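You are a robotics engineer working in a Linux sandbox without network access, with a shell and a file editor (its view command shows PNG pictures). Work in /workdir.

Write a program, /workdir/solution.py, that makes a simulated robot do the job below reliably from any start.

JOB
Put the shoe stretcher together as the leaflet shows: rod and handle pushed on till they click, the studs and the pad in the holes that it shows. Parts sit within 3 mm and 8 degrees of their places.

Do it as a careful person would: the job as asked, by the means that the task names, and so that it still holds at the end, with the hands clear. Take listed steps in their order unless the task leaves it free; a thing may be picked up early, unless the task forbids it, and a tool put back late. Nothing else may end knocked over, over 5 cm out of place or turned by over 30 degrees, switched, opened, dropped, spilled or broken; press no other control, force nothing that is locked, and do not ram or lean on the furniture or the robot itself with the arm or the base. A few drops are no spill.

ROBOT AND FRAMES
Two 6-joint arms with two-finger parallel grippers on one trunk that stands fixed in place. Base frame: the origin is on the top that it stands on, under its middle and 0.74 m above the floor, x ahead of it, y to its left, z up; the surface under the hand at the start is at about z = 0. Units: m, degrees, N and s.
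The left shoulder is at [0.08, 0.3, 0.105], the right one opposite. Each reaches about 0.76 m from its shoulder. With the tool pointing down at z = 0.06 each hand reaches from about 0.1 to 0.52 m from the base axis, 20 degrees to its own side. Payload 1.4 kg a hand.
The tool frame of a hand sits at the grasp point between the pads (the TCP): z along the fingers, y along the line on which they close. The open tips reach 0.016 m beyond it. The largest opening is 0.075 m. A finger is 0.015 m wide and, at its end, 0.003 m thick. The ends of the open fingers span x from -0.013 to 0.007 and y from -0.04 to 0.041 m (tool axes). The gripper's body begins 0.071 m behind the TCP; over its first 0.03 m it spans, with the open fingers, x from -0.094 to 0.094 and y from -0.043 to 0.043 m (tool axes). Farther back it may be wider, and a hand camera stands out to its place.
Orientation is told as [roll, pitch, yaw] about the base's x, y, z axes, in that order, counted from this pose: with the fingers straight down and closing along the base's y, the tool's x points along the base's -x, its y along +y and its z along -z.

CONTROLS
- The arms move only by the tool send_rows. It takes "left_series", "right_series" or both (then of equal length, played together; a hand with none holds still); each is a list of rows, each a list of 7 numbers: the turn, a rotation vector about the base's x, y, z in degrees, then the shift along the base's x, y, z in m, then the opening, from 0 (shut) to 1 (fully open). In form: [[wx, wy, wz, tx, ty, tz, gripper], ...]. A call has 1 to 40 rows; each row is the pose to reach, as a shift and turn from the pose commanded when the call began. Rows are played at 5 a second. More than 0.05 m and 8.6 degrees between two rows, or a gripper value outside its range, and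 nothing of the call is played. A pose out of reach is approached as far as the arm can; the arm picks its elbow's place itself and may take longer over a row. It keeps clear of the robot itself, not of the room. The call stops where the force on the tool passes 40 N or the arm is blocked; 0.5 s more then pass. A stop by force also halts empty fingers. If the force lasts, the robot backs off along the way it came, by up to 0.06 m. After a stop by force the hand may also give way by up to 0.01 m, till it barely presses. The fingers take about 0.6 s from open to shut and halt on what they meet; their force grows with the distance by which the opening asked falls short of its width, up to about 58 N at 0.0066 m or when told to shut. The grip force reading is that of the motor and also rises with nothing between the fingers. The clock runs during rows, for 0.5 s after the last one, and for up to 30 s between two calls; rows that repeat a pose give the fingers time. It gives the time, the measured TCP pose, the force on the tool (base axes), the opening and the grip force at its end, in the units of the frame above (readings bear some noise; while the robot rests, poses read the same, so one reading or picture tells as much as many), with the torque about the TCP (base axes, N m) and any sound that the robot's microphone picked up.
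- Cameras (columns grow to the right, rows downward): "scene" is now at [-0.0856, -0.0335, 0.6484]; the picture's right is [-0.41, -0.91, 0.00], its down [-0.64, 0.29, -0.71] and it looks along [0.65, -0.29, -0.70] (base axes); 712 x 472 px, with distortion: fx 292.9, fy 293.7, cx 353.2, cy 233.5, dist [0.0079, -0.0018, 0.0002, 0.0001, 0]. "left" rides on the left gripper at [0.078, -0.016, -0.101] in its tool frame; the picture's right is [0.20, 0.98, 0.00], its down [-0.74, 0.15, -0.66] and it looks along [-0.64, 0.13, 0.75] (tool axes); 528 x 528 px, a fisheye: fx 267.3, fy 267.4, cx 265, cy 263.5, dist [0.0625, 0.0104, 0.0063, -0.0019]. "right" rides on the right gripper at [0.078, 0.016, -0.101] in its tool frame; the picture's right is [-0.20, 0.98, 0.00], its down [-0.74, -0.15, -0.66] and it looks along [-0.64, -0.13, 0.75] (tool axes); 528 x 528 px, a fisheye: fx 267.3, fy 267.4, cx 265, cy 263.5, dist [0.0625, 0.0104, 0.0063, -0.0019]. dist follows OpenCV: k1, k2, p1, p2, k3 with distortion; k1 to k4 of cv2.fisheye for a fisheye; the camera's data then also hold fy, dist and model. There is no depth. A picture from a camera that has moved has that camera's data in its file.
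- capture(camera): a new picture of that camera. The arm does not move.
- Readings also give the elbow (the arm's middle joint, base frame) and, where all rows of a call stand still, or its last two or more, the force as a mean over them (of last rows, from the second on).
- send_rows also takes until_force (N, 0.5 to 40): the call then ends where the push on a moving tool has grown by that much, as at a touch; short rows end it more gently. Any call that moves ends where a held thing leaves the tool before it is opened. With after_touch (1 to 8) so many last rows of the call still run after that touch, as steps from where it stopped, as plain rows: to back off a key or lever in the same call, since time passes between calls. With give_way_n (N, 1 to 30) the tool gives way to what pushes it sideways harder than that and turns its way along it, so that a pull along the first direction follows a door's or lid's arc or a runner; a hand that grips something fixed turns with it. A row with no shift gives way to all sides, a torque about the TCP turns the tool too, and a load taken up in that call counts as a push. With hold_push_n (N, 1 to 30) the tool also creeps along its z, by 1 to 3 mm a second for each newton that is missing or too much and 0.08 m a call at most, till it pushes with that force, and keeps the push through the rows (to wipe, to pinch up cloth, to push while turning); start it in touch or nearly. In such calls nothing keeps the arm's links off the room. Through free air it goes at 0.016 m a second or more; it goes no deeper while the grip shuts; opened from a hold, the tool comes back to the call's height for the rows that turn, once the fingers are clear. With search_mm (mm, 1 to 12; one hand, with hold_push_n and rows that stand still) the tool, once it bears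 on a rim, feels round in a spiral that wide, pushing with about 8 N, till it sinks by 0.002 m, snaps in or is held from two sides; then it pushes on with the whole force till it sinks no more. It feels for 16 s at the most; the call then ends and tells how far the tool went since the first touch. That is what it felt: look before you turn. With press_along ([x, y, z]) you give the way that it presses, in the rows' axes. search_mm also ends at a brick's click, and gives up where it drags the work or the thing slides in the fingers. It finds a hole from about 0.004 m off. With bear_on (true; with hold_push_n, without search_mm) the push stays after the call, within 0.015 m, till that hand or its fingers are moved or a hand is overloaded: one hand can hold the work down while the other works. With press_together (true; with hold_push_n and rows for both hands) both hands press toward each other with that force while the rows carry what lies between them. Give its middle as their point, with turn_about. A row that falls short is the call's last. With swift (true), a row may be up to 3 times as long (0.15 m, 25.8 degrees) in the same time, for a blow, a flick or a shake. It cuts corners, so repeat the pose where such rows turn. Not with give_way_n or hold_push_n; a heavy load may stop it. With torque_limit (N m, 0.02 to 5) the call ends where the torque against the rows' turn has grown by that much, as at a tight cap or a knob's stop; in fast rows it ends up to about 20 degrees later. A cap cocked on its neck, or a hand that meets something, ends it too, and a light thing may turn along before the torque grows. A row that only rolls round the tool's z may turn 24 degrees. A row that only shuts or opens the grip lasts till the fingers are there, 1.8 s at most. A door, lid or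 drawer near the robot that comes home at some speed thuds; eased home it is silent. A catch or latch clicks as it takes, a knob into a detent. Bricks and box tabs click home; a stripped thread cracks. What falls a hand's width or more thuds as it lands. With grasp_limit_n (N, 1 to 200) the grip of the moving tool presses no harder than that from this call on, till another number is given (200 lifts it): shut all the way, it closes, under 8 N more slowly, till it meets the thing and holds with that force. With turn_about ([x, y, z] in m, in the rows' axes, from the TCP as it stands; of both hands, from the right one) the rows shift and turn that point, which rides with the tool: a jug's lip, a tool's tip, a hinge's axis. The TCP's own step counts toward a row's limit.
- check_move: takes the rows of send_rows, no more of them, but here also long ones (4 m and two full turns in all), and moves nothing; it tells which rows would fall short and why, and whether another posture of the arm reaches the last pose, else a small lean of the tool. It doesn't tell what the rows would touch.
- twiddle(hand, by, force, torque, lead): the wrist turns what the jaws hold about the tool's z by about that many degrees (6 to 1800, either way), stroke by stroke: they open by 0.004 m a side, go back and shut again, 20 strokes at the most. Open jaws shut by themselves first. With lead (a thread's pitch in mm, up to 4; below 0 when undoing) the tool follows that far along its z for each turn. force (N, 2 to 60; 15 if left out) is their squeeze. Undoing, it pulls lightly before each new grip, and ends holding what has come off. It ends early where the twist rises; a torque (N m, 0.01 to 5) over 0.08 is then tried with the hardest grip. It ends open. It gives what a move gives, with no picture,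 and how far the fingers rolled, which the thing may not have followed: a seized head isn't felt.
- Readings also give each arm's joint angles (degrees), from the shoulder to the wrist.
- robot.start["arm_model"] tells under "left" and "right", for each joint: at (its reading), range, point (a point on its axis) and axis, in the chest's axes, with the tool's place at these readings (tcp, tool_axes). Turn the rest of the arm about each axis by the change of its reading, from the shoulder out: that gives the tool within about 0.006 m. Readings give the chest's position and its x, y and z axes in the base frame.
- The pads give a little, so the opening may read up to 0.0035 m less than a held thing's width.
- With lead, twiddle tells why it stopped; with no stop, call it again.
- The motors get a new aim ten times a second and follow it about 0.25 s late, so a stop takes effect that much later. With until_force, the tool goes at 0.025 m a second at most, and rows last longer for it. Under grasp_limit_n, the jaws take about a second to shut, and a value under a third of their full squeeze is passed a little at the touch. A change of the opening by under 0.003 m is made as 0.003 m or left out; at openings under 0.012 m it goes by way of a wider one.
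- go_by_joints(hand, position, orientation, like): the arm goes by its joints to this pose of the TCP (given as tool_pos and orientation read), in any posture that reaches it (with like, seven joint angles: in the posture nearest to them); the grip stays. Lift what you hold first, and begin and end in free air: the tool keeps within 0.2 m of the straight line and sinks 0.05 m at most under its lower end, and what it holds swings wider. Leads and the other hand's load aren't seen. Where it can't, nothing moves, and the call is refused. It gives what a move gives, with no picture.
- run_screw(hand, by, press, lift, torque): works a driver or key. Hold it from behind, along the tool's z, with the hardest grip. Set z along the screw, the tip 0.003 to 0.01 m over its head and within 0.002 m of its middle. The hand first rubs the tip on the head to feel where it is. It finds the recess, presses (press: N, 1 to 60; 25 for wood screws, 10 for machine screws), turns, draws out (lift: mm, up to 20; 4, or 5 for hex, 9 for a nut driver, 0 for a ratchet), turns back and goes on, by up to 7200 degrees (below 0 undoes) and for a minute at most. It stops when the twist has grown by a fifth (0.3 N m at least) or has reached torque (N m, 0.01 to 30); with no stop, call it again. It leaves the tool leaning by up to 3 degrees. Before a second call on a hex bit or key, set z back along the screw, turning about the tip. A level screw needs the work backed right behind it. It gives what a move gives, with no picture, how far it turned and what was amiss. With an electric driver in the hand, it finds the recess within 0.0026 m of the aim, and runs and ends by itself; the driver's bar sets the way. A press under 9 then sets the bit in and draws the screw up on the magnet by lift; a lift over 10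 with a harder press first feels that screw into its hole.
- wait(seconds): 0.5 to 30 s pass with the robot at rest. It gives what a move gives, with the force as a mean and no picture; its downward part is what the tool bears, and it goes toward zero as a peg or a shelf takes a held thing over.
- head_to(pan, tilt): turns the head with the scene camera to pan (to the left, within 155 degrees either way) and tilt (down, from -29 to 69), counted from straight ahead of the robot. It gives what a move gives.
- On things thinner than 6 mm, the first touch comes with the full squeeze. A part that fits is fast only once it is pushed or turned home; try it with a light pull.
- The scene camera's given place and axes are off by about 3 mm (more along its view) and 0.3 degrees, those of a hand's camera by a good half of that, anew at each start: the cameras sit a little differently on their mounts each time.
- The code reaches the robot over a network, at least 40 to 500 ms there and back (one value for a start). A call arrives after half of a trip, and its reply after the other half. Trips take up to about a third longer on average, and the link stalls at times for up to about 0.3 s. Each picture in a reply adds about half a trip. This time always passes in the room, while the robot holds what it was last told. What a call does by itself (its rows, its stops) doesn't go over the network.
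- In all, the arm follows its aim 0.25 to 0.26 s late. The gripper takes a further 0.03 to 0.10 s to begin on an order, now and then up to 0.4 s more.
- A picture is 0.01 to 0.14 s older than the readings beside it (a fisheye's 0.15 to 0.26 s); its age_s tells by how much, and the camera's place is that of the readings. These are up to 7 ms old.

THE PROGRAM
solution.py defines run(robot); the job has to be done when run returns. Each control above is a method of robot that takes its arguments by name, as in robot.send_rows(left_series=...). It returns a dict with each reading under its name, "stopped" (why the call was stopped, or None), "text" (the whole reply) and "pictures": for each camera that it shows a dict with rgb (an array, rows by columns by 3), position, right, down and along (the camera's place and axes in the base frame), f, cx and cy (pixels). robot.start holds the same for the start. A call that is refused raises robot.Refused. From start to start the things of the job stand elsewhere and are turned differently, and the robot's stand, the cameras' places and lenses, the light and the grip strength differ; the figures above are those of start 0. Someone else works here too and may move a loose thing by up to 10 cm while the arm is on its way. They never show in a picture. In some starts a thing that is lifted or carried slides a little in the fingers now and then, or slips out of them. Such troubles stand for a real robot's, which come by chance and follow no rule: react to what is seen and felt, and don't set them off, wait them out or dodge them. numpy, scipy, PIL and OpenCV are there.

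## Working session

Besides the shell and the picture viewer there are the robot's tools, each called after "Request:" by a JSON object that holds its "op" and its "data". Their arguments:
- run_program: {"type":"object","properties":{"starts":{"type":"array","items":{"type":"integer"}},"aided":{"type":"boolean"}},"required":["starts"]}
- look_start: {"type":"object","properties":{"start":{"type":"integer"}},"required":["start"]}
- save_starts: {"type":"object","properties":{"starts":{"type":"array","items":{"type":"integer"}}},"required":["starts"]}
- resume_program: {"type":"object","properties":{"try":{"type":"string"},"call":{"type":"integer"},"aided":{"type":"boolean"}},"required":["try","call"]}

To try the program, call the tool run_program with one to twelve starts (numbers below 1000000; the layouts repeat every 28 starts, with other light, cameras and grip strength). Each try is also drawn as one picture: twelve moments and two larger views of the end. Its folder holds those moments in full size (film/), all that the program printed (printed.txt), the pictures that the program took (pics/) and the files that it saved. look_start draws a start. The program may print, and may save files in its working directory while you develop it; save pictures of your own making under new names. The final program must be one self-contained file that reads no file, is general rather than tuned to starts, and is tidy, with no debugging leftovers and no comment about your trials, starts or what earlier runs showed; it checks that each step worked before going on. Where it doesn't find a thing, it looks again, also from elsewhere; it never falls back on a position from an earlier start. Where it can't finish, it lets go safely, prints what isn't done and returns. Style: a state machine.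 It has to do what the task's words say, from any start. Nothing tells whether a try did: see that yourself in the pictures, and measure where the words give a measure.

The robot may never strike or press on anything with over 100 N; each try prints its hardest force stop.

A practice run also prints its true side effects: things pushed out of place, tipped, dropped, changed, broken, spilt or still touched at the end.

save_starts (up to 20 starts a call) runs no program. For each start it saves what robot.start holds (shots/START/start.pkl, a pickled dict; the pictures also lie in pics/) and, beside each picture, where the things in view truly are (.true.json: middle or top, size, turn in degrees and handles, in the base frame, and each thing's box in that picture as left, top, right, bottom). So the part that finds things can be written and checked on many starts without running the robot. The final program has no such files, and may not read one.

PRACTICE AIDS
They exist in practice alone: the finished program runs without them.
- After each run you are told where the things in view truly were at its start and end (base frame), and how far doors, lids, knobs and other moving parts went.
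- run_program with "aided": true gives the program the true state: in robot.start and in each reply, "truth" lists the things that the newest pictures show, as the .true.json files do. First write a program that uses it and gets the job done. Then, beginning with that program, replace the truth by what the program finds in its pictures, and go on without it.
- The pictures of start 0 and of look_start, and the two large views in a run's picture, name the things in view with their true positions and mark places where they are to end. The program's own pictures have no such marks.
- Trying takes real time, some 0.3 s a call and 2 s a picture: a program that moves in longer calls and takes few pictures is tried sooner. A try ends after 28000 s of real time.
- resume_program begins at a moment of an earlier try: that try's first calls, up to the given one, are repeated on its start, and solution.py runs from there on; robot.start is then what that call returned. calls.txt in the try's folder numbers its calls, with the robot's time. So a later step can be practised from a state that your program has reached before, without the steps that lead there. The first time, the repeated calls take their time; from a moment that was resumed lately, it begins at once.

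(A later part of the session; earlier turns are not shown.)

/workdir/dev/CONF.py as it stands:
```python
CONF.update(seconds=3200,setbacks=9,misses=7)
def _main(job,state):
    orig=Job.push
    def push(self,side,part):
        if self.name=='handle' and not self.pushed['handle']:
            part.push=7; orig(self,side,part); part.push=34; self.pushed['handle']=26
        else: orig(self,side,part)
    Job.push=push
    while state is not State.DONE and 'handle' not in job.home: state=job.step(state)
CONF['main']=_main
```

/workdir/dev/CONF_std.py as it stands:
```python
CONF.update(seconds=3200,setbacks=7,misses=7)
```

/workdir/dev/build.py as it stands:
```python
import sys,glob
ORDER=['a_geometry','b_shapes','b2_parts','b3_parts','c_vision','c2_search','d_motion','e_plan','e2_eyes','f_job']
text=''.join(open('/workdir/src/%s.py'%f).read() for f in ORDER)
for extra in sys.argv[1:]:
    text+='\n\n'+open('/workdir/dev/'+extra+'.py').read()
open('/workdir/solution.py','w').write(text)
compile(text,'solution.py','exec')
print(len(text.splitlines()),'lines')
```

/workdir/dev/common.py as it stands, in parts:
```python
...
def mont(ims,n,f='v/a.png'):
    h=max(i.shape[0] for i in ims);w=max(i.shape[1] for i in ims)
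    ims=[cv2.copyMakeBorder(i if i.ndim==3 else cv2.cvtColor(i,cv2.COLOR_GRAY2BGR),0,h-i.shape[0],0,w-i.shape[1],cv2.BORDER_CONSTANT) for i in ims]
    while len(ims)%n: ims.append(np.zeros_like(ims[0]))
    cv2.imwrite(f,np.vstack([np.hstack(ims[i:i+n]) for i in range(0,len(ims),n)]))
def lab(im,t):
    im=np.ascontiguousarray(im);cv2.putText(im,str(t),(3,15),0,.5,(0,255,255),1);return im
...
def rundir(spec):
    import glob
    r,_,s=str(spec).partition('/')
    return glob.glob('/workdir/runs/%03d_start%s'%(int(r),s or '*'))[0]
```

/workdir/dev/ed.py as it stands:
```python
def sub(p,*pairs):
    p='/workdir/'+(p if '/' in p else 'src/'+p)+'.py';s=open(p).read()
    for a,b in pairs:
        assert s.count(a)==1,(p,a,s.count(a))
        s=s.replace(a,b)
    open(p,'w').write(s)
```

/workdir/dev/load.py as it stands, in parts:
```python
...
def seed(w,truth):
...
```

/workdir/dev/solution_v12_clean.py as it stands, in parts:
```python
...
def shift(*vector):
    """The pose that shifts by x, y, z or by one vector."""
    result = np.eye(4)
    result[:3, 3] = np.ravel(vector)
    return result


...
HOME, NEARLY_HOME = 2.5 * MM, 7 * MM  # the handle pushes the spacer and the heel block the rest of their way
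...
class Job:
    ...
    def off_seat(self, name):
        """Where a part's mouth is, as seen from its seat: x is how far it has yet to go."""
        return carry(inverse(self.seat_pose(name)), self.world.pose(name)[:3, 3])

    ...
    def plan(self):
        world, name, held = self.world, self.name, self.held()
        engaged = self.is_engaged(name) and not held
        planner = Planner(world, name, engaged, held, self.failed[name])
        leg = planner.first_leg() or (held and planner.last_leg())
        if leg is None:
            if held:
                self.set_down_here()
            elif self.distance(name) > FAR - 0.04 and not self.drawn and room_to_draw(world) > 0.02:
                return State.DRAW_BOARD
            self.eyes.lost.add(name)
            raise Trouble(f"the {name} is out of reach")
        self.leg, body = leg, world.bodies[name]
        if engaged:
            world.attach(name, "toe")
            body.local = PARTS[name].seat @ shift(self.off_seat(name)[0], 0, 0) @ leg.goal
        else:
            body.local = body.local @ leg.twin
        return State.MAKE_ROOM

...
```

```bash
cd /workdir && echo /workdir/runs/046_start71033/ck355_SEAT.pkl > dev/RESUME; ls -la $(cat dev/RESUME)
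```

```text
-rw-r--r-- 1 agent agent 148763 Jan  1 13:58 /workdir/runs/046_start71033/ck355_SEAT.pkl
```

Request:
{"op": "resume_program", "data": {"try": "046_start71033", "call": 355, "aided": true}}

```text
start 71033: the program ran to its end; ended at 981 s after 65 calls; force stops 0; side effects: ss toe is still touched; picture: runs/052_start71033/film.png
truly, at the start (base frame, m): stretcher toe block middle [0.256, 0.09, 0.031], turned 172.0 degrees; length spacer middle [0.535, -0.049, 0.035], turned 0.0 degrees; stretcher heel block middle [0.687, 0.126, 0.032], turned 128.0 degrees; bunion stud middle [0.14, -0.07, 0.032], turned 0.0 degrees; bunion stud middle [0.188, -0.07, 0.032], turned 0.0 degrees; bunion stud middle [0.236, -0.07, 0.032], turned 0.0 degrees; instep pad middle [0.165, -0.01, 0.032], turned 0.0 degrees; stretcher rod middle [0.385, -0.049, 0.033], turned -90.0 degrees; stretcher handle middle [0.639, -0.025, 0.034], turned 174.0 degrees; shoe stretcher leaflet middle [0.407, 0.344, 0.133], turned -1.0 degrees; shoe stretcher project board middle [0.4, 0.05, 0.005], turned 0.0 degrees; parts rack middle [0.4, -0.04, 0.021], turned 0.0 degrees
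truly, at the end (base frame, m): stretcher toe block middle [0.24, 0.094, 0.031], turned -161.0 degrees; length spacer middle [0.342, 0.095, 0.032], turned 0.0 degrees; stretcher heel block middle [0.39, 0.095, 0.032], turned 0.0 degrees; bunion stud middle [0.112, -0.068, 0.032], turned 0.0 degrees; bunion stud middle [0.16, -0.069, 0.032], turned 0.0 degrees; bunion stud middle [0.208, -0.069, 0.032], turned 0.0 degrees; instep pad middle [0.137, -0.009, 0.032], turned 0.0 degrees; stretcher rod middle [0.367, 0.095, 0.033], turned 96.0 degrees; stretcher handle middle [0.436, 0.096, 0.033], turned 91.0 degrees; shoe stretcher project board middle [0.4, 0.05, 0.005], turned 0.0 degrees; parts rack middle [0.372, -0.039, 0.021], turned 0.0 degrees; shoe stretcher leaflet middle [0.407, 0.344, 0.133], turned -1.0 degrees
.1 -0.1 -0. 0. ]
  look 136 [388] l | handle err[0.7 -3.4 1. ] toe err[4.9 -2.7 0. ] off[-1.9 0. 0. ] tilt[0. 0.] toe@[-81.6 43.5] 1.1 bias[-0. 0. -0.1 -0.1 -0. 0. ]
TAKE handle [call 388, 1065 s, clock 929]
  look 137 [392] r handle 0.54/13 | handle err[1.1 -3. 1. ] toe err[5. -2.6 0. ] off[-1.5 0. 0. ] tilt[-0. -0.] toe@[-81.5 43.7] 1.1 bias[-0. 0. -0.1 -0.1 -0. 0. ]
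  look 138 [394] r | handle err[1.2 -2.9 1. ] toe err[5.1 -2.6 0. ] off[-1.5 0. 0. ] tilt[0. -0.] toe@[-81.5 43.8] 1.2 bias[-0. -0.1 0.4 -0.5 0.1 0.1]
  look 139 [396] r | handle err[1.2 -2.9 1. ] toe err[5.1 -2.6 0. ] off[-1.5 0. 0. ] tilt[0. 0.] toe@[-81.4 43.9] 1.2 bias[-0. -0.1 0.2 -0.3 0.1 -0. ]
  look 140 [398] r | handle err[1.2 -2.8 1. ] toe err[5.1 -2.6 0. ] off[-1.5 0. 0. ] tilt[0. 0.] toe@[-81.4 43.9] 1.2 bias[-0. -0.1 -0.1 -0. 0. -0. ]
  look 141 [400] r | handle err[1.3 -2.8 1. ] toe err[5.1 -2.6 0. ] off[-1.5 0. 0. ] tilt[0. 0.] toe@[-81.4 43.9] 1.2 bias[-0. -0.1 -0.2 0.1 0. 0. ]
   closed 52.9 for 53.6
SEAT handle [call 401, 1098 s, clock 958]
   exert l 2deg [-4.1  3.1 -3.8] F [-0.9  0.2  7.9]
   exert r 5deg [-6.8  0.8 -1. ] F [ 1.4 -4.3 -0.7] l 2deg [ 0.9 -0.1  0. ] F [-2.6  0.7  7.5]
   exert r 7deg [-1.1 -0.2 -0. ] F [5.8 0.2 0.4] l 2deg [ 0.1 -0.1  0. ] F [-2.  -0.2  9.6]
   exert r 9deg [-1.2 -0.8 -0.1] F [ 6.3 -1.2  0.4] l 2deg [ 0.1  0.1 -0.1] F [-3.  -0.3 10.4]
   exert r 10deg [-1.4 -0.2  0.1] F [ 7.7 -2.3 -0.4] l 2deg [-0.2  0.1  0. ] F [-3.2 -0.8 11.8]
   exert r 12deg [-1.  -0.3 -0.2] F [ 9.  -2.2  0.2] l 2deg [ 0.1  0.1 -0.1] F [-6.2  0.5 12.7]
   exert r 14deg [-0.7  0.   0.2] F [13.7  1.   2.3] l 3deg [ 0.1 -0.   0. ] F [-6.7 -0.8 14.8]
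   exert r 15deg [-1.2  0.   0.1] F [14.6 -0.8  1.6] l 3deg [-0.1  0.1 -0.1] F [-6.4  1.  15.4]
   [410] send_rows !! heard: snap
   exert r 17deg [-1.7  0.4  0.3] F [15.3 -1.4  0.9] l 4deg [ 0. -0.  0.] F [-7.3 -0.9 17.1]
   exert r 0deg [ 9.4 -0.9  1.7] F [-0.1  0.5  0.3]
   exert l 0deg [-0.7 -0.8  0.8] F [-0.6  0.1 -0.4]
  look 142 [413] r | handle err[2.6 -3.5 0.9] toe err[7.1 -3.2 0. ] off[-4.1 0.3 1.2] tilt[1. -0.9] toe@[-83.4 44.3] 0.5 bias[-0. -0.1 -0.2 0.1 0. 0. ]
LET_GO handle [call 413, 1132 s, clock 971]
   [414] send_rows !! stopped in row 3 (left hand): the held thing left the tool; the commanded pose is now the measured one
CHECK handle [call 419, 1153 s, clock 981]
  look 143 [420] r | handle err[4.9 -4.4 0. ] toe err[5.2 -1.4 0. ] off[0. 0. 0.] tilt[-0. 0.] toe@[-84.3 45.1] -0.2 bias[-0. -0.1 -0.2 0.1 0. 0. ]
```

```bash
cd /workdir; sed -e 's/ bias\[.*//' -e 's/toe err\[[^]]*\]//' runs/052_start71033/printed.txt | cut -c1-170 | head -34; sed -n '/^def fit/,/^def /p' src/c_vision.py | head -5; grep -n "def constrain" -A16 src/c_vision.py
```

```text
SEAT handle [call 355, 954 s, clock 0]
  look 129 [357] l | handle err[5.5 -3.8 -0. ]  off[2. 1.4 -0.1] tilt[0.8 0.3] toe@[-80.7 44.7] 0.3
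   exert l 7deg [-4.2 -0.2 -0.7] F [7.4 0.5 0.3] r 3deg [1.5 0.1 0.1] F [-2.7 -3.   7.3]
   exert l 9deg [-1.7  0.5 -0.8] F [ 7.6  0.7 -0.2] r 3deg [-0.   0.  -0.1] F [-2.7 -1.1 10.2]
   exert l 0deg [ 4.4 -0.1  1.2] F [ 2.1 -0.4 -0.5]
   exert r 0deg [-0.5  0.3  1.5] F [-1.6 -1.5 -0.7]
  look 130 [362] l spacer 0.40/40 | handle err[5.7 -3.7 -0.3]  off[0.4 0.8 -0.4] tilt[0.5 0.1] toe@[-80.7 44.7] 0.9
LET_GO handle [call 362, 978 s, clock 860]
CHECK handle [call 365, 994 s, clock 868]
  look 131 [366] l spacer 0.55/25 handle 0.94/16 | handle err[3.2 -2.7 1. ]  off[-2. -0.1 -0. ] tilt[-0.1 -0. ] toe@[-79.8 44.4] 1.0
  TROUBLE the handle has not gone home
RECOVER handle [call 366, 995 s, clock 868]
CHOOSE handle [call 367, 1000 s, clock 871]
PLAN handle [call 367, 1000 s, clock 871]
   plan cost 8.9
      right c 4.2 g 0.5 [25.8  0.   0. ] tilt 40 q [51 50 56 48 31 44] at [23.4 46.2] yaw 1
      right c 4.2 g 0.5 [25.8  0.   0. ] tilt 40 q [51 50 56 48 31 44] at [23.4 46.2] yaw 1
MAKE_ROOM handle [call 367, 1001 s, clock 871]
  look 132 [379] l | handle err[0.7 -3.1 1. ]  off[-1.9 -0. 0. ] tilt[-0. 0.] toe@[-81.5 43.7] 1.1
  look 133 [381] l | handle err[0.7 -3.1 1. ]  off[-1.9 -0. 0. ] tilt[-0. 0.] toe@[-81.5 43.8] 1.1
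  look 134 [383] l | handle err[0.6 -3.1 1. ]  off[-1.9 0. 0. ] tilt[0. 0.] toe@[-81.6 43.8] 1.1
  look 135 [385] l | handle err[0.7 -3.2 1. ]  off[-1.9 0. 0. ] tilt[0. 0.] toe@[-81.6 43.8] 1.1
  look 136 [388] l | handle err[0.7 -3.4 1. ]  off[-1.9 0. 0. ] tilt[0. 0.] toe@[-81.6 43.5] 1.1
TAKE handle [call 388, 1065 s, clock 929]
  look 137 [392] r handle 0.54/13 | handle err[1.1 -3. 1. ]  off[-1.5 0. 0. ] tilt[-0. -0.] toe@[-81.5 43.7] 1.1
  look 138 [394] r | handle err[1.2 -2.9 1. ]  off[-1.5 0. 0. ] tilt[0. -0.] toe@[-81.5 43.8] 1.2
  look 139 [396] r | handle err[1.2 -2.9 1. ]  off[-1.5 0. 0. ] tilt[0. 0.] toe@[-81.4 43.9] 1.2
  look 140 [398] r | handle err[1.2 -2.8 1. ]  off[-1.5 0. 0. ] tilt[0. 0.] toe@[-81.4 43.9] 1.2
  look 141 [400] r | handle err[1.3 -2.8 1. ]  off[-1.5 0. 0. ] tilt[0. 0.] toe@[-81.4 43.9] 1.2
   closed 52.9 for 53.6
SEAT handle [call 401, 1098 s, clock 958]
   exert l 2deg [-4.1  3.1 -3.8] F [-0.9  0.2  7.9]
   exert r 5deg [-6.8  0.8 -1. ] F [ 1.4 -4.3 -0.7] l 2deg [ 0.9 -0.1  0. ] F [-2.6  0.7  7.5]
   exert r 7deg [-1.1 -0.2 -0. ] F [5.8 0.2 0.4] l 2deg [ 0.1 -0.1  0. ] F [-2.  -0.2  9.6]
341:    def constrain(self, name, reference, misfit):
342-        """Tells the filter that misfit(pose relative to `reference`) is 0, give or take 1."""
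343-        pose = self.relative(name, reference)
344-        value = np.asarray(misfit(pose))
345-        slopes = np.transpose([(misfit(nudged(pose, 1e-6 * e)) - value) / 1e-6 for e in np.eye(6)])
346-        slopes = slopes @ self._steps(name, reference)
347-        gain = self.cov @ slopes.T @ np.linalg.inv(slopes @ self.cov @ slopes.T + np.eye(len(value)))
348-        self.cov = self.cov - gain @ slopes @ self.cov
349-        self._step(-gain @ value)
350-
351-    def _steps(self, name, reference):
352-        """How a body's pose relative to another depends on the state."""
353-        axes = twist_matrix(self.pose(reference)[:3, :3], self.pose(name)[:3, 3])
354-        return np.linalg.solve(axes, self.twists(name) - self.twists(reference))
355-
356-    # -- seeing
357-
```

```bash
cd /workdir && python3 - <<'E'
exec(open('/workdir/dev/ed.py').read())
sub('f_job',("shift(self.off_seat(name)[0], 0, 0) @ leg.goal","shift(max(self.off_seat(name)[0], HOME), 0, 0) @ leg.goal"))
E
cp dev/CONF_std.py dev/CONF.py; rm -f dev/RESUME; python3 dev/build.py && python3 -c "import solution; print('ok')" && awk 'length>130' solution.py | wc -l; cp solution.py dev/solution_v13_clean.py; rm -rf src_v13; cp -r src src_v13; diff dev/solution_v12_clean.py solution.py; python3 - <<'E'
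import random
random.seed(1301)
print([random.randrange(4000,35000)*28+L for L in (20,25,27,4,12,26,0,9,7,3,21,13)])
print([random.randrange(4000,35000)*28+L for L in (1,2,8,10,11,15,19,23,24,14,20,25)])
E
```

```text
2590 lines
ok
0
1404c1404
< REGRIP_COST = 3.0
---
> REGRIP_COST, PUSH_COST = 3.0, 12.0
1598a1599
>     too_weak: a push that has not been enough for the part.
1601,1602c1602,1603
<     def __init__(self, world, name, engaged=False, held=None, failed=()):
<         self.world, self.name, self.part = world, name, PARTS[name]
---
>     def __init__(self, world, name, engaged=False, held=None, failed=(), too_weak=0):
>         self.world, self.name, self.part, self.too_weak = world, name, PARTS[name], too_weak
1665c1666
<         cost += 8 * (1 - share)
---
>         cost += PUSH_COST * (1 - share) + 6 * (share * self.part.push <= self.too_weak)
1968c1969
<     drawn: how far the board has been drawn toward the robot.
---
>     drawn: how far the board has been drawn toward the robot. pushed: the hardest push that each part has had.
1976c1977
<         self.misses, self.drawn = 0, 0.0
---
>         self.misses, self.drawn, self.pushed = 0, 0.0, collections.Counter()
2038c2039,2040
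<         if not self.eyes.total(self.eyes.matches, target).confirms():
---
>         guide = "toe" if world.bodies[target].parent == "toe" else target  # a block may hide a part that is on the rod
>         if not self.eyes.total(self.eyes.matches, guide).confirms() or self.eyes.matches[target].refutes():
2155a2158
>                 self.pushed[self.name] = max(self.pushed[self.name], force)
2345c2348
<         planner = Planner(world, name, engaged, held, self.failed[name])
---
>         planner = Planner(world, name, engaged, held, self.failed[name], self.pushed[name] * PARTS[name].clicks)
2357c2360
<             body.local = PARTS[name].seat @ shift(self.off_seat(name)[0], 0, 0) @ leg.goal
---
>             body.local = PARTS[name].seat @ shift(max(self.off_seat(name)[0], HOME), 0, 0) @ leg.goal
[879640, 501309, 569099, 868200, 406516, 792342, 224532, 911241, 835303, 128047, 349349, 917685]
[559161, 221454, 544384, 416790, 974383, 885879, 167963, 615323, 630724, 293566, 499792, 353497]
```

Request:
{"op": "run_program", "data": {"starts": [879640,501309,569099,868200,406516,792342,224532,911241,835303,128047,349349,917685]}}

```text
start 879640: the program ran to its end; ended at 1603 s after 656 calls; force stops 0; side effects: none; picture: runs/053_start879640/film.png
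truly, at the start (base frame, m): stretcher toe block middle [0.256, 0.09, 0.031], turned 173.0 degrees; length spacer middle [0.535, -0.049, 0.035], turned 0.0 degrees; stretcher heel block middle [0.684, 0.166, 0.032], turned 76.0 degrees; bunion stud middle [0.14, -0.07, 0.032], turned 0.0 degrees; bunion stud middle [0.188, -0.07, 0.032], turned 0.0 degrees; bunion stud middle [0.236, -0.07, 0.032], turned 0.0 degrees; instep pad middle [0.165, -0.01, 0.032], turned 0.0 degrees; stretcher rod middle [0.385, -0.049, 0.033], turned -90.0 degrees; stretcher handle middle [0.639, -0.025, 0.034], turned -179.0 degrees; shoe stretcher leaflet middle [0.401, 0.34, 0.133], turned -1.0 degrees; shoe stretcher project board middle [0.4, 0.05, 0.005], turned 0.0 degrees; parts rack middle [0.4, -0.04, 0.021], turned 0.0 degrees
truly, at the end (base frame, m): stretcher toe block middle [0.243, 0.089, 0.031], turned -178.0 degrees; length spacer middle [0.345, 0.094, 0.032], turned 3.0 degrees; stretcher heel block middle [0.393, 0.097, 0.032], turned 3.0 degrees; bunion stud middle [0.228, 0.07, 0.039], turned -82.0 degrees; bunion stud middle [0.201, 0.104, 0.036], turned -180.0 degrees; bunion stud middle [0.207, -0.068, 0.032], turned 0.0 degrees; instep pad middle [0.136, -0.008, 0.032], turned 0.0 degrees; stretcher handle middle [0.439, 0.099, 0.033], turned 99.0 degrees; shoe stretcher leaflet middle [0.401, 0.34, 0.133], turned -1.0 degrees
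Not done: stud3, pad (the stud3 is not where it was).

start 501309: the program ran to its end; ended at 1167 s after 495 calls; force stops 0; side effects: none; picture: runs/053_start501309/film.png
truly, at the start (base frame, m): stretcher toe block middle [0.256, 0.09, 0.031], turned 172.0 degrees; length spacer middle [0.535, -0.049, 0.035], turned 0.0 degrees; stretcher heel block middle [0.687, 0.126, 0.032], turned 128.0 degrees; bunion stud middle [0.14, -0.07, 0.032], turned 0.0 degrees; bunion stud middle [0.188, -0.07, 0.032], turned 0.0 degrees; bunion stud middle [0.236, -0.07, 0.032], turned 0.0 degrees; instep pad middle [0.165, -0.01, 0.032], turned 0.0 degrees; stretcher rod middle [0.385, -0.049, 0.033], turned -90.0 degrees; stretcher handle middle [0.639, -0.025, 0.034], turned 174.0 degrees; shoe stretcher leaflet middle [0.407, 0.344, 0.133], turned -1.0 degrees; shoe stretcher project board middle [0.4, 0.05, 0.005], turned 0.0 degrees; parts rack middle [0.4, -0.04, 0.021], turned 0.0 degrees
truly, at the end (base frame, m): stretcher toe block middle [0.246, 0.093, 0.031], turned 178.0 degrees; length spacer middle [0.348, 0.091, 0.032], turned -1.0 degrees; stretcher heel block middle [0.395, 0.09, 0.032], turned -1.0 degrees; bunion stud middle [0.256, 0.109, 0.043], turned -61.0 degrees; bunion stud middle [0.229, 0.076, 0.039], turned -20.0 degrees; bunion stud middle [0.205, 0.111, 0.036], turned -76.0 degrees; instep pad middle [0.281, 0.092, 0.049], turned -22.0 degrees; stretcher handle middle [0.442, 0.089, 0.033], turned -95.0 degrees; shoe stretcher leaflet middle [0.407, 0.344, 0.133], turned -1.0 degrees
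The shoe stretcher is put together.

start 569099: the program ran to its end; ended at 1243 s after 495 calls; force stops 0; side effects: none; picture: runs/053_start569099/film.png
truly, at the start (base frame, m): stretcher toe block middle [0.256, 0.09, 0.031], turned 172.0 degrees; length spacer middle [0.535, -0.049, 0.035], turned 0.0 degrees; stretcher heel block middle [0.673, 0.111, 0.032], turned 158.0 degrees; bunion stud middle [0.14, -0.07, 0.032], turned 0.0 degrees; bunion stud middle [0.188, -0.07, 0.032], turned 0.0 degrees; bunion stud middle [0.236, -0.07, 0.032], turned 0.0 degrees; instep pad middle [0.165, -0.01, 0.032], turned 0.0 degrees; stretcher rod middle [0.385, -0.049, 0.033], turned -90.0 degrees; stretcher handle middle [0.639, -0.025, 0.034], turned 174.0 degrees; shoe stretcher leaflet middle [0.387, 0.342, 0.133], turned -2.0 degrees; shoe stretcher project board middle [0.4, 0.05, 0.005], turned 0.0 degrees; parts rack middle [0.4, -0.04, 0.021], turned 0.0 degrees
truly, at the end (base frame, m): stretcher toe block middle [0.241, 0.091, 0.031], turned 178.0 degrees; length spacer middle [0.344, 0.089, 0.032], turned -1.0 degrees; stretcher heel block middle [0.391, 0.088, 0.032], turned -1.0 degrees; bunion stud middle [0.25, 0.108, 0.043], turned -24.0 degrees; bunion stud middle [0.225, 0.074, 0.039], turned 14.0 degrees; bunion stud middle [0.201, 0.108, 0.036], turned -29.0 degrees; instep pad middle [0.277, 0.09, 0.049], turned 120.0 degrees; stretcher handle middle [0.438, 0.088, 0.033], turned -96.0 degrees; shoe stretcher leaflet middle [0.387, 0.342, 0.133], turned -2.0 degrees
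The shoe stretcher is put together.

start 868200: the program ran to its end; ended at 1141 s after 513 calls; force stops 0; side effects: none; picture: runs/053_start868200/film.png
truly, at the start (base frame, m): stretcher toe block middle [0.356, 0.09, 0.031], turned 172.0 degrees; length spacer middle [0.635, -0.049, 0.035], turned 0.0 degrees; stretcher heel block middle [0.724, 0.117, 0.032], turned -45.0 degrees; bunion stud middle [0.24, -0.07, 0.032], turned 0.0 degrees; bunion stud middle [0.288, -0.07, 0.032], turned 0.0 degrees; bunion stud middle [0.336, -0.07, 0.032], turned 0.0 degrees; instep pad middle [0.265, -0.01, 0.032], turned 0.0 degrees; stretcher rod middle [0.485, -0.049, 0.033], turned -90.0 degrees; stretcher handle middle [0.739, -0.025, 0.034], turned 174.0 degrees; shoe stretcher leaflet middle [0.439, 0.338, 0.133], turned -2.0 degrees; shoe stretcher project board middle [0.5, 0.05, 0.005], turned 0.0 degrees; parts rack middle [0.5, -0.04, 0.021], turned 0.0 degrees
truly, at the end (base frame, m): stretcher toe block middle [0.353, 0.093, 0.031], turned 179.0 degrees; length spacer middle [0.455, 0.091, 0.032], turned -1.0 degrees; stretcher heel block middle [0.503, 0.09, 0.032], turned -1.0 degrees; bunion stud middle [0.362, 0.11, 0.043], turned -59.0 degrees; bunion stud middle [0.337, 0.076, 0.039], turned -18.0 degrees; bunion stud middle [0.313, 0.11, 0.036], turned -61.0 degrees; instep pad middle [0.39, 0.092, 0.049], turned -179.0 degrees; stretcher handle middle [0.549, 0.09, 0.033], turned -96.0 degrees; shoe stretcher leaflet middle [0.439, 0.338, 0.133], turned -2.0 degrees
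The shoe stretcher is put together.

start 406516: the program ran to its end; ended at 1197 s after 522 calls; force stops 0; side effects: none; picture: runs/053_start406516/film.png
truly, at the start (base frame, m): stretcher toe block middle [0.356, 0.09, 0.031], turned 171.0 degrees; length spacer middle [0.635, -0.049, 0.035], turned 0.0 degrees; stretcher heel block middle [0.735, 0.09, 0.032], turned 0.0 degrees; bunion stud middle [0.24, -0.07, 0.032], turned 0.0 degrees; bunion stud middle [0.288, -0.07, 0.032], turned 0.0 degrees; bunion stud middle [0.336, -0.07, 0.032], turned 0.0 degrees; instep pad middle [0.265, -0.01, 0.032], turned 0.0 degrees; stretcher rod middle [0.485, -0.049, 0.033], turned -90.0 degrees; stretcher handle middle [0.739, -0.025, 0.034], turned 174.0 degrees; shoe stretcher leaflet middle [0.544, 0.334, 0.133], turned 2.0 degrees; shoe stretcher project board middle [0.5, 0.05, 0.005], turned 0.0 degrees; parts rack middle [0.5, -0.04, 0.021], turned 0.0 degrees
truly, at the end (base frame, m): stretcher toe block middle [0.354, 0.088, 0.031], turned -176.0 degrees; length spacer middle [0.456, 0.095, 0.032], turned 4.0 degrees; stretcher heel block middle [0.503, 0.098, 0.032], turned 4.0 degrees; bunion stud middle [0.361, 0.106, 0.043], turned -55.0 degrees; bunion stud middle [0.339, 0.07, 0.039], turned -8.0 degrees; bunion stud middle [0.312, 0.102, 0.036], turned -56.0 degrees; instep pad middle [0.39, 0.09, 0.049], turned 143.0 degrees; stretcher handle middle [0.55, 0.101, 0.033], turned 97.0 degrees; shoe stretcher leaflet middle [0.544, 0.334, 0.133], turned 2.0 degrees
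The shoe stretcher is put together.

start 792342: the program ran to its end; ended at 850 s after 369 calls; force stops 0; side effects: none; picture: runs/053_start792342/film.png
truly, at the start (base frame, m): stretcher toe block middle [0.379, -0.19, 0.031], turned 126.0 degrees; length spacer middle [0.471, -0.488, 0.035], turned -46.0 degrees; stretcher heel block middle [0.693, -0.44, 0.032], turned 127.0 degrees; bunion stud middle [0.183, -0.217, 0.032], turned -46.0 degrees; bunion stud middle [0.216, -0.251, 0.032], turned -46.0 degrees; bunion stud middle [0.25, -0.286, 0.032], turned -46.0 degrees; instep pad middle [0.244, -0.193, 0.032], turned -46.0 degrees; stretcher rod middle [0.368, -0.38, 0.033], turned -136.0 degrees; stretcher handle middle [0.561, -0.546, 0.034], turned 128.0 degrees; parts rack middle [0.385, -0.384, 0.021], turned -46.0 degrees; shoe stretcher project board middle [0.45, -0.322, 0.005], turned -46.0 degrees
truly, at the end (base frame, m): stretcher toe block middle [0.374, -0.185, 0.031], turned 131.0 degrees; length spacer middle [0.442, -0.261, 0.032], turned -48.0 degrees; stretcher heel block middle [0.474, -0.296, 0.032], turned -48.0 degrees; bunion stud middle [0.393, -0.18, 0.043], turned 26.0 degrees; bunion stud middle [0.351, -0.184, 0.039], turned -94.0 degrees; bunion stud middle [0.359, -0.143, 0.036], turned -63.0 degrees; instep pad middle [0.397, -0.212, 0.049], turned 146.0 degrees; stretcher handle middle [0.505, -0.331, 0.033], turned -145.0 degrees; parts rack middle [0.385, -0.384, 0.021], turned -46.0 degrees; shoe stretcher project board middle [0.45, -0.322, 0.005], turned -46.0 degrees
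The shoe stretcher is put together.

start 224532: the program ran to its end; ended at 807 s after 379 calls; force stops 0; side effects: none; picture: runs/053_start224532/film.png
truly, at the start (base frame, m): stretcher toe block middle [0.373, -0.172, 0.031], turned 126.0 degrees; length spacer middle [0.471, -0.468, 0.035], turned -45.0 degrees; stretcher heel block middle [0.661, -0.442, 0.032], turned -80.0 degrees; bunion stud middle [0.178, -0.203, 0.032], turned -45.0 degrees; bunion stud middle [0.212, -0.237, 0.032], turned -45.0 degrees; bunion stud middle [0.246, -0.271, 0.032], turned -45.0 degrees; instep pad middle [0.238, -0.178, 0.032], turned -45.0 degrees; stretcher rod middle [0.366, -0.362, 0.033], turned -135.0 degrees; stretcher handle middle [0.562, -0.525, 0.034], turned 129.0 degrees; parts rack middle [0.383, -0.366, 0.021], turned -45.0 degrees; shoe stretcher project board middle [0.446, -0.302, 0.005], turned -45.0 degrees; shoe stretcher leaflet middle [0.627, -0.068, 0.133], turned -45.0 degrees
truly, at the end (base frame, m): stretcher toe block middle [0.367, -0.164, 0.031], turned 133.0 degrees; length spacer middle [0.437, -0.238, 0.032], turned -47.0 degrees; stretcher heel block middle [0.47, -0.273, 0.032], turned -46.0 degrees; bunion stud middle [0.386, -0.159, 0.043], turned 73.0 degrees; bunion stud middle [0.344, -0.164, 0.039], turned -107.0 degrees; bunion stud middle [0.351, -0.123, 0.036], turned -152.0 degrees; instep pad middle [0.392, -0.19, 0.049], turned 163.0 degrees; stretcher handle middle [0.502, -0.306, 0.033], turned -148.0 degrees; parts rack middle [0.383, -0.366, 0.021], turned -45.0 degrees; shoe stretcher project board middle [0.447, -0.303, 0.005], turned -45.0 degrees
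The shoe stretcher is put together.

start 911241: the program ran to its end; ended at 853 s after 383 calls; force stops 0; side effects: none; picture: runs/053_start911241/film.png
truly, at the start (base frame, m): stretcher toe block middle [0.392, -0.19, 0.031], turned 128.0 degrees; length spacer middle [0.495, -0.484, 0.035], turned -44.0 degrees; stretcher heel block middle [0.687, -0.411, 0.032], turned 152.0 degrees; bunion stud middle [0.198, -0.223, 0.032], turned -44.0 degrees; bunion stud middle [0.232, -0.257, 0.032], turned -44.0 degrees; bunion stud middle [0.266, -0.291, 0.032], turned -44.0 degrees; instep pad middle [0.257, -0.198, 0.032], turned -44.0 degrees; stretcher rod middle [0.387, -0.38, 0.033], turned -134.0 degrees; stretcher handle middle [0.586, -0.54, 0.034], turned 130.0 degrees; parts rack middle [0.404, -0.384, 0.021], turned -44.0 degrees; shoe stretcher project board middle [0.467, -0.319, 0.005], turned -44.0 degrees
truly, at the end (base frame, m): stretcher toe block middle [0.387, -0.181, 0.031], turned 132.0 degrees; length spacer middle [0.457, -0.256, 0.032], turned -47.0 degrees; stretcher heel block middle [0.49, -0.291, 0.032], turned -47.0 degrees; bunion stud middle [0.405, -0.176, 0.043], turned 27.0 degrees; bunion stud middle [0.364, -0.181, 0.039], turned -76.0 degrees; bunion stud middle [0.371, -0.14, 0.036], turned -33.0 degrees; instep pad middle [0.411, -0.207, 0.049], turned 133.0 degrees; stretcher handle middle [0.521, -0.324, 0.033], turned -151.0 degrees; parts rack middle [0.404, -0.384, 0.021], turned -44.0 degrees; shoe stretcher project board middle [0.467, -0.32, 0.005], turned -44.0 degrees
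The shoe stretcher is put together.

start 835303: the program ran to its end; ended at 1301 s after 577 calls; force stops 0; side effects: none; picture: runs/053_start835303/film.png
truly, at the start (base frame, m): stretcher toe block middle [0.349, 0.075, 0.031], turned 165.0 degrees; length spacer middle [0.611, -0.095, 0.035], turned -7.0 degrees; stretcher heel block middle [0.781, 0.065, 0.032], turned -136.0 degrees; bunion stud middle [0.216, -0.071, 0.032], turned -7.0 degrees; bunion stud middle [0.263, -0.077, 0.032], turned -7.0 degrees; bunion stud middle [0.311, -0.082, 0.032], turned -7.0 degrees; instep pad middle [0.247, -0.014, 0.032], turned -7.0 degrees; stretcher rod middle [0.462, -0.079, 0.033], turned -97.0 degrees; stretcher handle middle [0.716, -0.083, 0.034], turned 167.0 degrees; shoe stretcher leaflet middle [0.539, 0.339, 0.133], turned 2.0 degrees; parts rack middle [0.477, -0.071, 0.021], turned -7.0 degrees; shoe stretcher project board middle [0.488, 0.019, 0.005], turned -7.0 degrees
truly, at the end (base frame, m): stretcher toe block middle [0.339, 0.075, 0.031], turned 172.0 degrees; length spacer middle [0.44, 0.062, 0.032], turned -8.0 degrees; stretcher heel block middle [0.488, 0.055, 0.032], turned -8.0 degrees; bunion stud middle [0.351, 0.091, 0.043], turned -68.0 degrees; bunion stud middle [0.321, 0.061, 0.039], turned -23.0 degrees; bunion stud middle [0.301, 0.097, 0.036], turned 172.0 degrees; instep pad middle [0.374, 0.07, 0.049], turned 173.0 degrees; stretcher handle middle [0.534, 0.049, 0.033], turned -102.0 degrees; shoe stretcher leaflet middle [0.539, 0.339, 0.133], turned 2.0 degrees
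The shoe stretcher is put together.

start 128047: the program ran to its end; ended at 811 s after 353 calls; force stops 0; side effects: none; picture: runs/053_start128047/film.png
truly, at the start (base frame, m): stretcher toe block middle [0.34, -0.206, 0.031], turned 81.0 degrees; length spacer middle [0.201, -0.485, 0.035], turned -90.0 degrees; stretcher heel block middle [0.346, -0.627, 0.032], turned -163.0 degrees; bunion stud middle [0.18, -0.09, 0.032], turned -90.0 degrees; bunion stud middle [0.18, -0.138, 0.032], turned -90.0 degrees; bunion stud middle [0.18, -0.186, 0.032], turned -90.0 degrees; instep pad middle [0.24, -0.115, 0.032], turned -90.0 degrees; stretcher rod middle [0.201, -0.335, 0.033], turned 180.0 degrees; stretcher handle middle [0.225, -0.589, 0.034], turned 84.0 degrees; shoe stretcher project board middle [0.3, -0.35, 0.005], turned -90.0 degrees; shoe stretcher leaflet middle [0.58, -0.345, 0.133], turned -90.0 degrees; parts rack middle [0.21, -0.35, 0.021], turned -90.0 degrees
truly, at the end (base frame, m): stretcher toe block middle [0.339, -0.201, 0.031], turned 84.0 degrees; length spacer middle [0.331, -0.303, 0.032], turned -94.0 degrees; stretcher heel block middle [0.328, -0.35, 0.032], turned -94.0 degrees; bunion stud middle [0.355, -0.211, 0.043], turned -154.0 degrees; bunion stud middle [0.323, -0.184, 0.039], turned -50.0 degrees; bunion stud middle [0.359, -0.162, 0.036], turned -64.0 degrees; instep pad middle [0.336, -0.237, 0.049], turned 101.0 degrees; stretcher rod middle [0.329, -0.327, 0.033], turned 175.0 degrees; stretcher handle middle [0.324, -0.397, 0.033], turned 170.0 degrees; parts rack middle [0.211, -0.35, 0.021], turned -90.0 degrees; shoe stretcher project board middle [0.3, -0.35, 0.005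], turned -90.0 degrees
The shoe stretcher is put together.

start 349349: the program ran to its end; ended at 806 s after 396 calls; force stops 0; side effects: none; picture: runs/053_start349349/film.png
truly, at the start (base frame, m): stretcher toe block middle [0.377, -0.181, 0.031], turned 127.0 degrees; length spacer middle [0.482, -0.475, 0.035], turned -44.0 degrees; stretcher heel block middle [0.663, -0.477, 0.032], turned 145.0 degrees; bunion stud middle [0.183, -0.216, 0.032], turned -44.0 degrees; bunion stud middle [0.218, -0.249, 0.032], turned -44.0 degrees; bunion stud middle [0.252, -0.282, 0.032], turned -44.0 degrees; instep pad middle [0.243, -0.19, 0.032], turned -44.0 degrees; stretcher rod middle [0.374, -0.371, 0.033], turned -134.0 degrees; stretcher handle middle [0.574, -0.529, 0.034], turned 137.0 degrees; shoe stretcher project board middle [0.454, -0.31, 0.005], turned -44.0 degrees; parts rack middle [0.391, -0.374, 0.021], turned -44.0 degrees; shoe stretcher leaflet middle [0.668, -0.12, 0.133], turned -44.0 degrees
truly, at the end (base frame, m): stretcher toe block middle [0.369, -0.173, 0.031], turned 133.0 degrees; length spacer middle [0.441, -0.246, 0.032], turned -46.0 degrees; stretcher heel block middle [0.473, -0.28, 0.032], turned -46.0 degrees; bunion stud middle [0.388, -0.167, 0.043], turned 59.0 degrees; bunion stud middle [0.346, -0.173, 0.039], turned -91.0 degrees; bunion stud middle [0.353, -0.131, 0.036], turned -166.0 degrees; instep pad middle [0.395, -0.198, 0.049], turned 163.0 degrees; stretcher handle middle [0.506, -0.314, 0.033], turned -139.0 degrees; parts rack middle [0.392, -0.374, 0.021], turned -44.0 degrees; shoe stretcher project board middle [0.454, -0.31, 0.005], turned -44.0 degrees
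The shoe stretcher is put together.

start 917685: the program ran to its end; ended at 723 s after 354 calls; force stops 0; side effects: none; picture: runs/053_start917685/film.png
truly, at the start (base frame, m): stretcher toe block middle [0.32, -0.121, 0.031], turned 125.0 degrees; length spacer middle [0.41, -0.42, 0.035], turned -47.0 degrees; stretcher heel block middle [0.633, -0.398, 0.032], turned -93.0 degrees; bunion stud middle [0.124, -0.147, 0.032], turned -47.0 degrees; bunion stud middle [0.157, -0.182, 0.032], turned -47.0 degrees; bunion stud middle [0.19, -0.217, 0.032], turned -47.0 degrees; instep pad middle [0.185, -0.124, 0.032], turned -47.0 degrees; stretcher rod middle [0.307, -0.311, 0.033], turned -137.0 degrees; stretcher handle middle [0.499, -0.479, 0.034], turned 127.0 degrees; shoe stretcher project board middle [0.39, -0.254, 0.005], turned -47.0 degrees; parts rack middle [0.324, -0.315, 0.021], turned -47.0 degrees; shoe stretcher leaflet middle [0.597, -0.044, 0.133], turned -46.0 degrees
truly, at the end (base frame, m): stretcher toe block middle [0.311, -0.109, 0.031], turned 131.0 degrees; length spacer middle [0.379, -0.185, 0.032], turned -48.0 degrees; stretcher heel block middle [0.411, -0.221, 0.032], turned -48.0 degrees; bunion stud middle [0.329, -0.105, 0.043], turned -18.0 degrees; bunion stud middle [0.288, -0.109, 0.039], turned -3.0 degrees; bunion stud middle [0.296, -0.067, 0.036], turned -139.0 degrees; instep pad middle [0.335, -0.136, 0.049], turned 131.0 degrees; stretcher handle middle [0.441, -0.256, 0.033], turned -142.0 degrees; parts rack middle [0.324, -0.316, 0.021], turned -47.0 degrees; shoe stretcher project board middle [0.39, -0.254, 0.005], turned -47.0 degrees
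The shoe stretcher is put together.
```

View /workdir/runs/053_start879640/film.png

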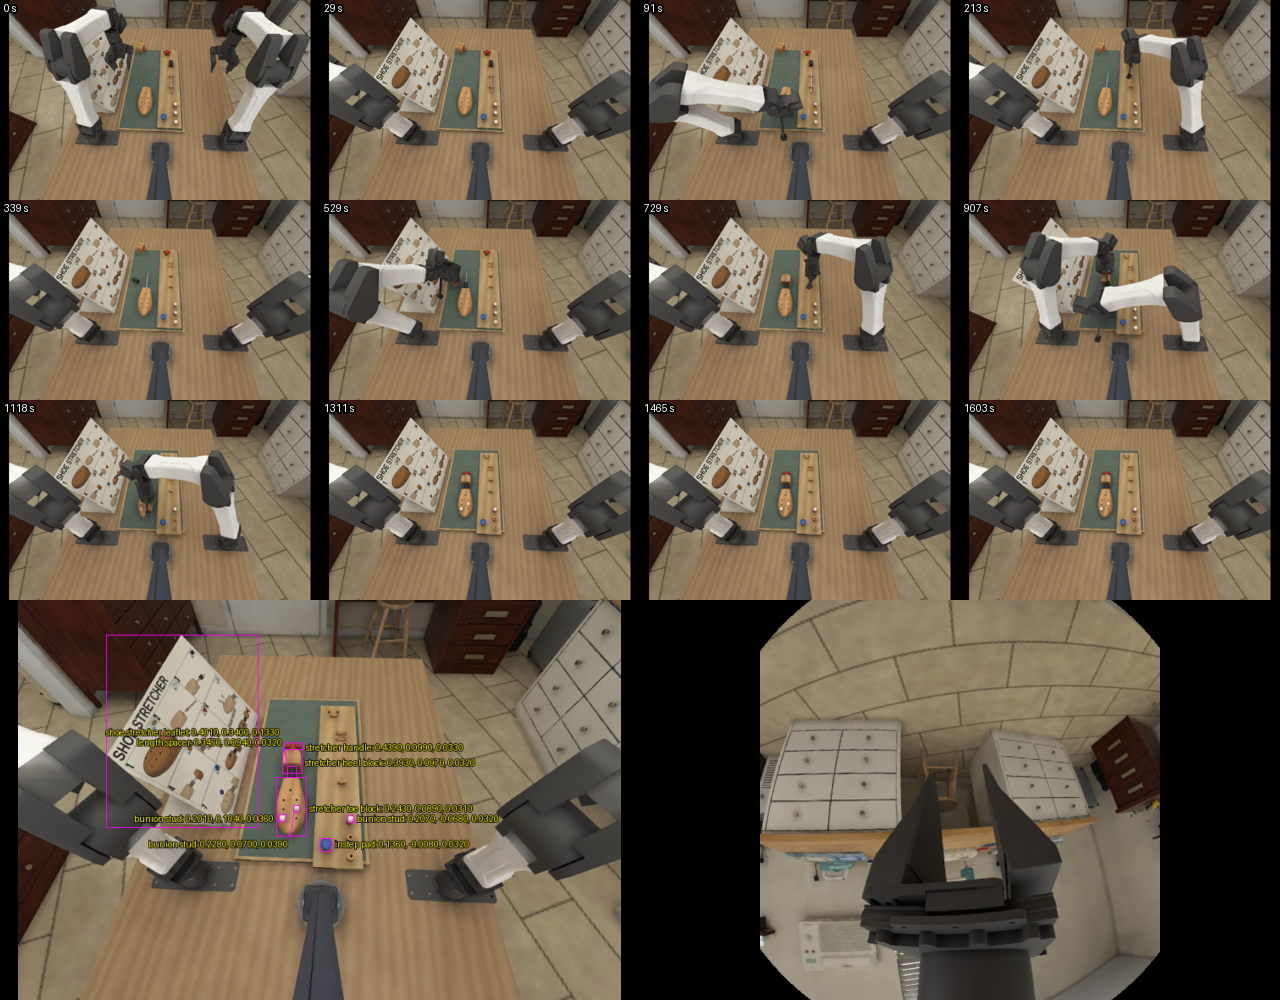

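```bash
cd /workdir; ls runs/053_start879640/pics | grep png | sed 's/.png//' | awk -F_ '$1>400' | tr '\n' ' '; echo; awk '$1>380' runs/053_start879640/calls.txt | awk '{printf "%s:%.0f%s ", $1,$2,substr($4,1,1)}'; sed -n 140,200p src/e2_eyes.py
```

```text
402_left 405_left 407_left 412_right 414_right 416_right 418_right 421_right 424_left 426_left 428_left 430_left 445_left 449_left 459_left 461_left 463_left 465_left 468_left 471_left 473_left 475_left 477_left 481_left 484_left 487_left 489_left 491_left 493_left 495_left 506_right 508_right 510_right 512_right 514_right 517_right 519_right 521_right 523_right 525_right 527_right 529_right 531_right 535_right 538_right 539_scene 541_right 544_right 545_scene 547_right 549_right 551_right 553_right 555_right 557_right 559_right 562_left 564_right 566_right 569_right 571_right 576_scene 579_left 581_left 583_left 585_left 588_right 590_right 592_left 594_right 596_right 598_right 601_right 606_scene 609_right 616_left 617_scene 619_left 621_left 623_left 625_left 628_right 630_right 631_scene 633_right 635_right 637_right 639_left 641_left 643_right 645_right 648_left 650_right 652_right 654_left 656_left 663_scene 666_left 668_left 670_left 672_left 675_right 677_right 678_scene 680_right 685_left 686_scene 688_left 691_left 692_scene 694_left 696_left 698_left 700_left 703_right 705_right 710_left 
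381:901c 382:903s 383:904s 384:905s 385:906s 386:907s 387:908s 388:910s 389:911s 390:914s 391:916s 392:916g 393:917g 394:918s 395:918c 396:920s 397:922s 398:926s 399:926c 400:928s 401:930s 402:943s 403:948s 404:955s 405:956s 406:962s 407:965s 408:965c 409:969s 410:969c 411:973s 412:973c 413:977s 414:977c 415:979s 416:982s 417:982c 418:987s 419:991s 420:991c 421:995s 422:995c 423:999s 424:999c 425:1004s 426:1005c 427:1006s 428:1007s 429:1007c 430:1009s 431:1012s 432:1012c 433:1014s 434:1018s 435:1018c 436:1023s 437:1023c 438:1027s 439:1027c 440:1031s 441:1031c 442:1035s 443:1035c 444:1038s 445:1039s 446:1041s 447:1047s 448:1052s 449:1055s 450:1057s 451:1062s 452:1064s 453:1064c 454:1069s 455:1069c 456:1073s 457:1073c 458:1078s 459:1078c 460:1081s 461:1082c 462:1084s 463:1086s 464:1086c 465:1092s 466:1092c 467:1096s 468:1096c 469:1099s 470:1100c 471:1104s 472:1104c 473:1107s 474:1107c 475:1111s 476:1111c 477:1116s 478:1116c 479:1118s 480:1120s 481:1120c 482:1122s 483:1124s 484:1124c 485:1125c 486:1130s 487:1130c 488:1134s 489:1137s 490:1137c 491:1138c 492:1141s 493:1141c 494:1146s 495:1146c 496:1151s 497:1151c 498:1158s 499:1158c 500:1163s 501:1163c 502:1168s 503:1168c 504:1173s 505:1173c 506:1179s 507:1184s 508:1184c 509:1189s 510:1189c 511:1194s 512:1194c 513:1198s 514:1198c 515:1203s 516:1203c 517:1210s 518:1215s 519:1219s 520:1224s 521:1224c 522:1230s 523:1234s 524:1234c 525:1241s 526:1241c 527:1249s 528:1249c 529:1253s 530:1254c 531:1260s 532:1261s 533:1261c 534:1266s 535:1266c 536:1272s 537:1272c 538:1277s 539:1278c 540:1282s 541:1282c 542:1286s 543:1287c 544:1292s 545:1292c 546:1299s 547:1303s 548:1308s 549:1311s 550:1311c 551:1316s 552:1318s 553:1318c 554:1324s 555:1326s 556:1327s 557:1333s 558:1338s 559:1341s 560:1341c 561:1341c 562:1345s 563:1345c 564:1353s 565:1353c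 566:1361s 567:1361c 568:1365s 569:1366c 570:1372s 571:1373s 572:1374c 573:1378s 574:1378c 575:1380c 576:1383s 577:1383c 578:1388s 579:1388c 580:1392s 581:1392c 582:1397s 583:1397c 584:1401s 585:1401c 586:1407s 587:1407c 588:1412s 589:1412c 590:1418s 591:1421s 592:1421c 593:1426s 594:1426c 595:1431s 596:1431c 597:1437s 598:1437c 599:1441s 600:1442c 601:1452s 602:1457s 603:1458s 604:1463s 605:1465s 606:1465c 607:1470s 608:1474s 609:1474c 610:1481s 611:1482c 612:1490s 613:1490c 614:1494s 615:1494c 616:1501s 617:1503s 618:1503c 619:1507s 620:1507c 621:1508c 622:1511s 623:1511c 624:1518s 625:1519s 626:1521s 627:1525s 628:1525c 629:1526c 630:1530s 631:1530c 632:1536s 633:1539s 634:1539c 635:1539c 636:1543s 637:1543c 638:1548s 639:1548c 640:1556s 641:1556c 642:1561s 643:1561c 644:1567s 645:1569s 646:1569c 647:1574s 648:1574c 649:1581s 650:1582s 651:1584s 652:1588s 653:1588c 654:1595s 655:1600s 656:1603s             radius, best = 0.012 + 0.6 * solid.thickness, []
            for _ in range(3):  # from low down a patch tells its distance badly
                places = grid(place, radius, 0.002 + solid.thickness / 50)
                scores = score_poses(world, self.picture, free, name, attitudes, places, 0.003)
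                centre, place = place, places[scores.max(0).argmax()]
                if np.linalg.norm(place - centre) < 0.7 * radius:
                    break
            for row in np.argsort(-scores.max(1)):
                pose = shift(places[scores[row].argmax()]) @ attitudes[row]
                if len(best) < (4 if poses else 10) and all(unlike(name, pose, other) for other in best):
                    best.append(pose)
            poses += best
        guesses = [("board", inverse(world.pose("board")) @ pose, LYING if name in PARTS else 2 * SLID,
                    1 if is_usual(name, pose) else 0.7) for pose in poses]
        guesses += [("toe", pose, spread(3, 1.5), 1) for pose in part_way_on(name)]
        guesses += [("rack", ON_RACK[name], spread(3, 4 * np.abs(ON_RACK[name][0, :3]) + 1.5), 1.3)] if name in ON_RACK else []
        prior, fits = world.snapshot(), []
        for parent, local, leeway, weight in guesses:
            world.place(name, parent, local, leeway)
            match = world.fit(self.picture, [name], REACHES[2:])[name]
            corners = carry(inverse(world.camera_pose(self.picture)) @ world.pose(name), solid.corners)
            if self.picture.shows(self.picture.pixels(corners)).mean() > 0.8:
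                fits.append(((2 * match.agreed - match.telling) * weight, match, world.pose(name), world.snapshot()))
            world.restore(prior)
        if not fits:
            return False
        score, match, pose, state = max(fits, key=lambda fit: fit[0])
        rivals = [fit[0] for fit in fits if unlike(name, pose, fit[2])]
        if name in ("toe", "heel") and match.telling < 45:
            return False
        if not match.confirms() or match.share < 0.7 or score < 1.15 * max(rivals, default=0):
            return False
        world.restore(state)
        self.lost.discard(name)
        return True


def part_way_on(name):
    """The poses, in the toe block's frame, of a part on its way to its seat; the rod may hang in the hole's mouth."""
    part = PARTS.get(name)
    poses = [part.seat @ shift(left, 0, 0) for left in np.arange(0, part.entry, 7 * MM)] if part else []
    return poses + [shift(-3 * MM, 0, 0) @ turn(8 * DEG * EY)] * (name == "rod")


def is_usual(name, pose):
    """Whether a thing has the side up that it usually has."""
    return name not in PARTS or (pose @ inverse(PARTS[name].rests[0]))[2, 2] > 0.9


def unlike(name, pose, other):
    """Whether two poses of a thing differ by more than a fit can make up for."""
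    key = SHAPES[name][0].centre
    if np.linalg.norm(carry(pose, key) - carry(other, key)) > 0.012:
        return True
    if name == "spacer":
        return abs(pose[:3, 0] @ other[:3, 0]) < math.cos(25 * DEG)
    askew = angle_between(pose[:3, 0], other[:3, 0]) > 25 * DEG
    return askew or (name == "heel" and angle_between(pose[:3, 2], other[:3, 2]) > 25 * DEG)
```

```bash
cd /workdir && cat > dev/pm.py <<'E'
import sys,glob,cv2,numpy as np
sys.path.insert(0,'/workdir/dev')
from common import mont,lab,rundir
d=rundir(sys.argv[1]);size=int(sys.argv[2]);ims=[]
for i in sys.argv[3:]:
    f=glob.glob(d+'/pics/%03d_*.png'%int(i))[0];im=cv2.imread(f)
    if 'scene' in f: im=im[:,120:592]
    else: im=im[::-1,::-1]
    ims.append(lab(cv2.resize(im,(size,size),interpolation=cv2.INTER_AREA),f.split('/')[-1][:-4]))
mont(ims,max(1,1600//size),'/workdir/v/a.png')
E
python3 dev/pm.py 53/879640 400 449 459 461 465 468 484 487 489 493 495 506 508 512 514 535 538
```

```text
(no output)
```

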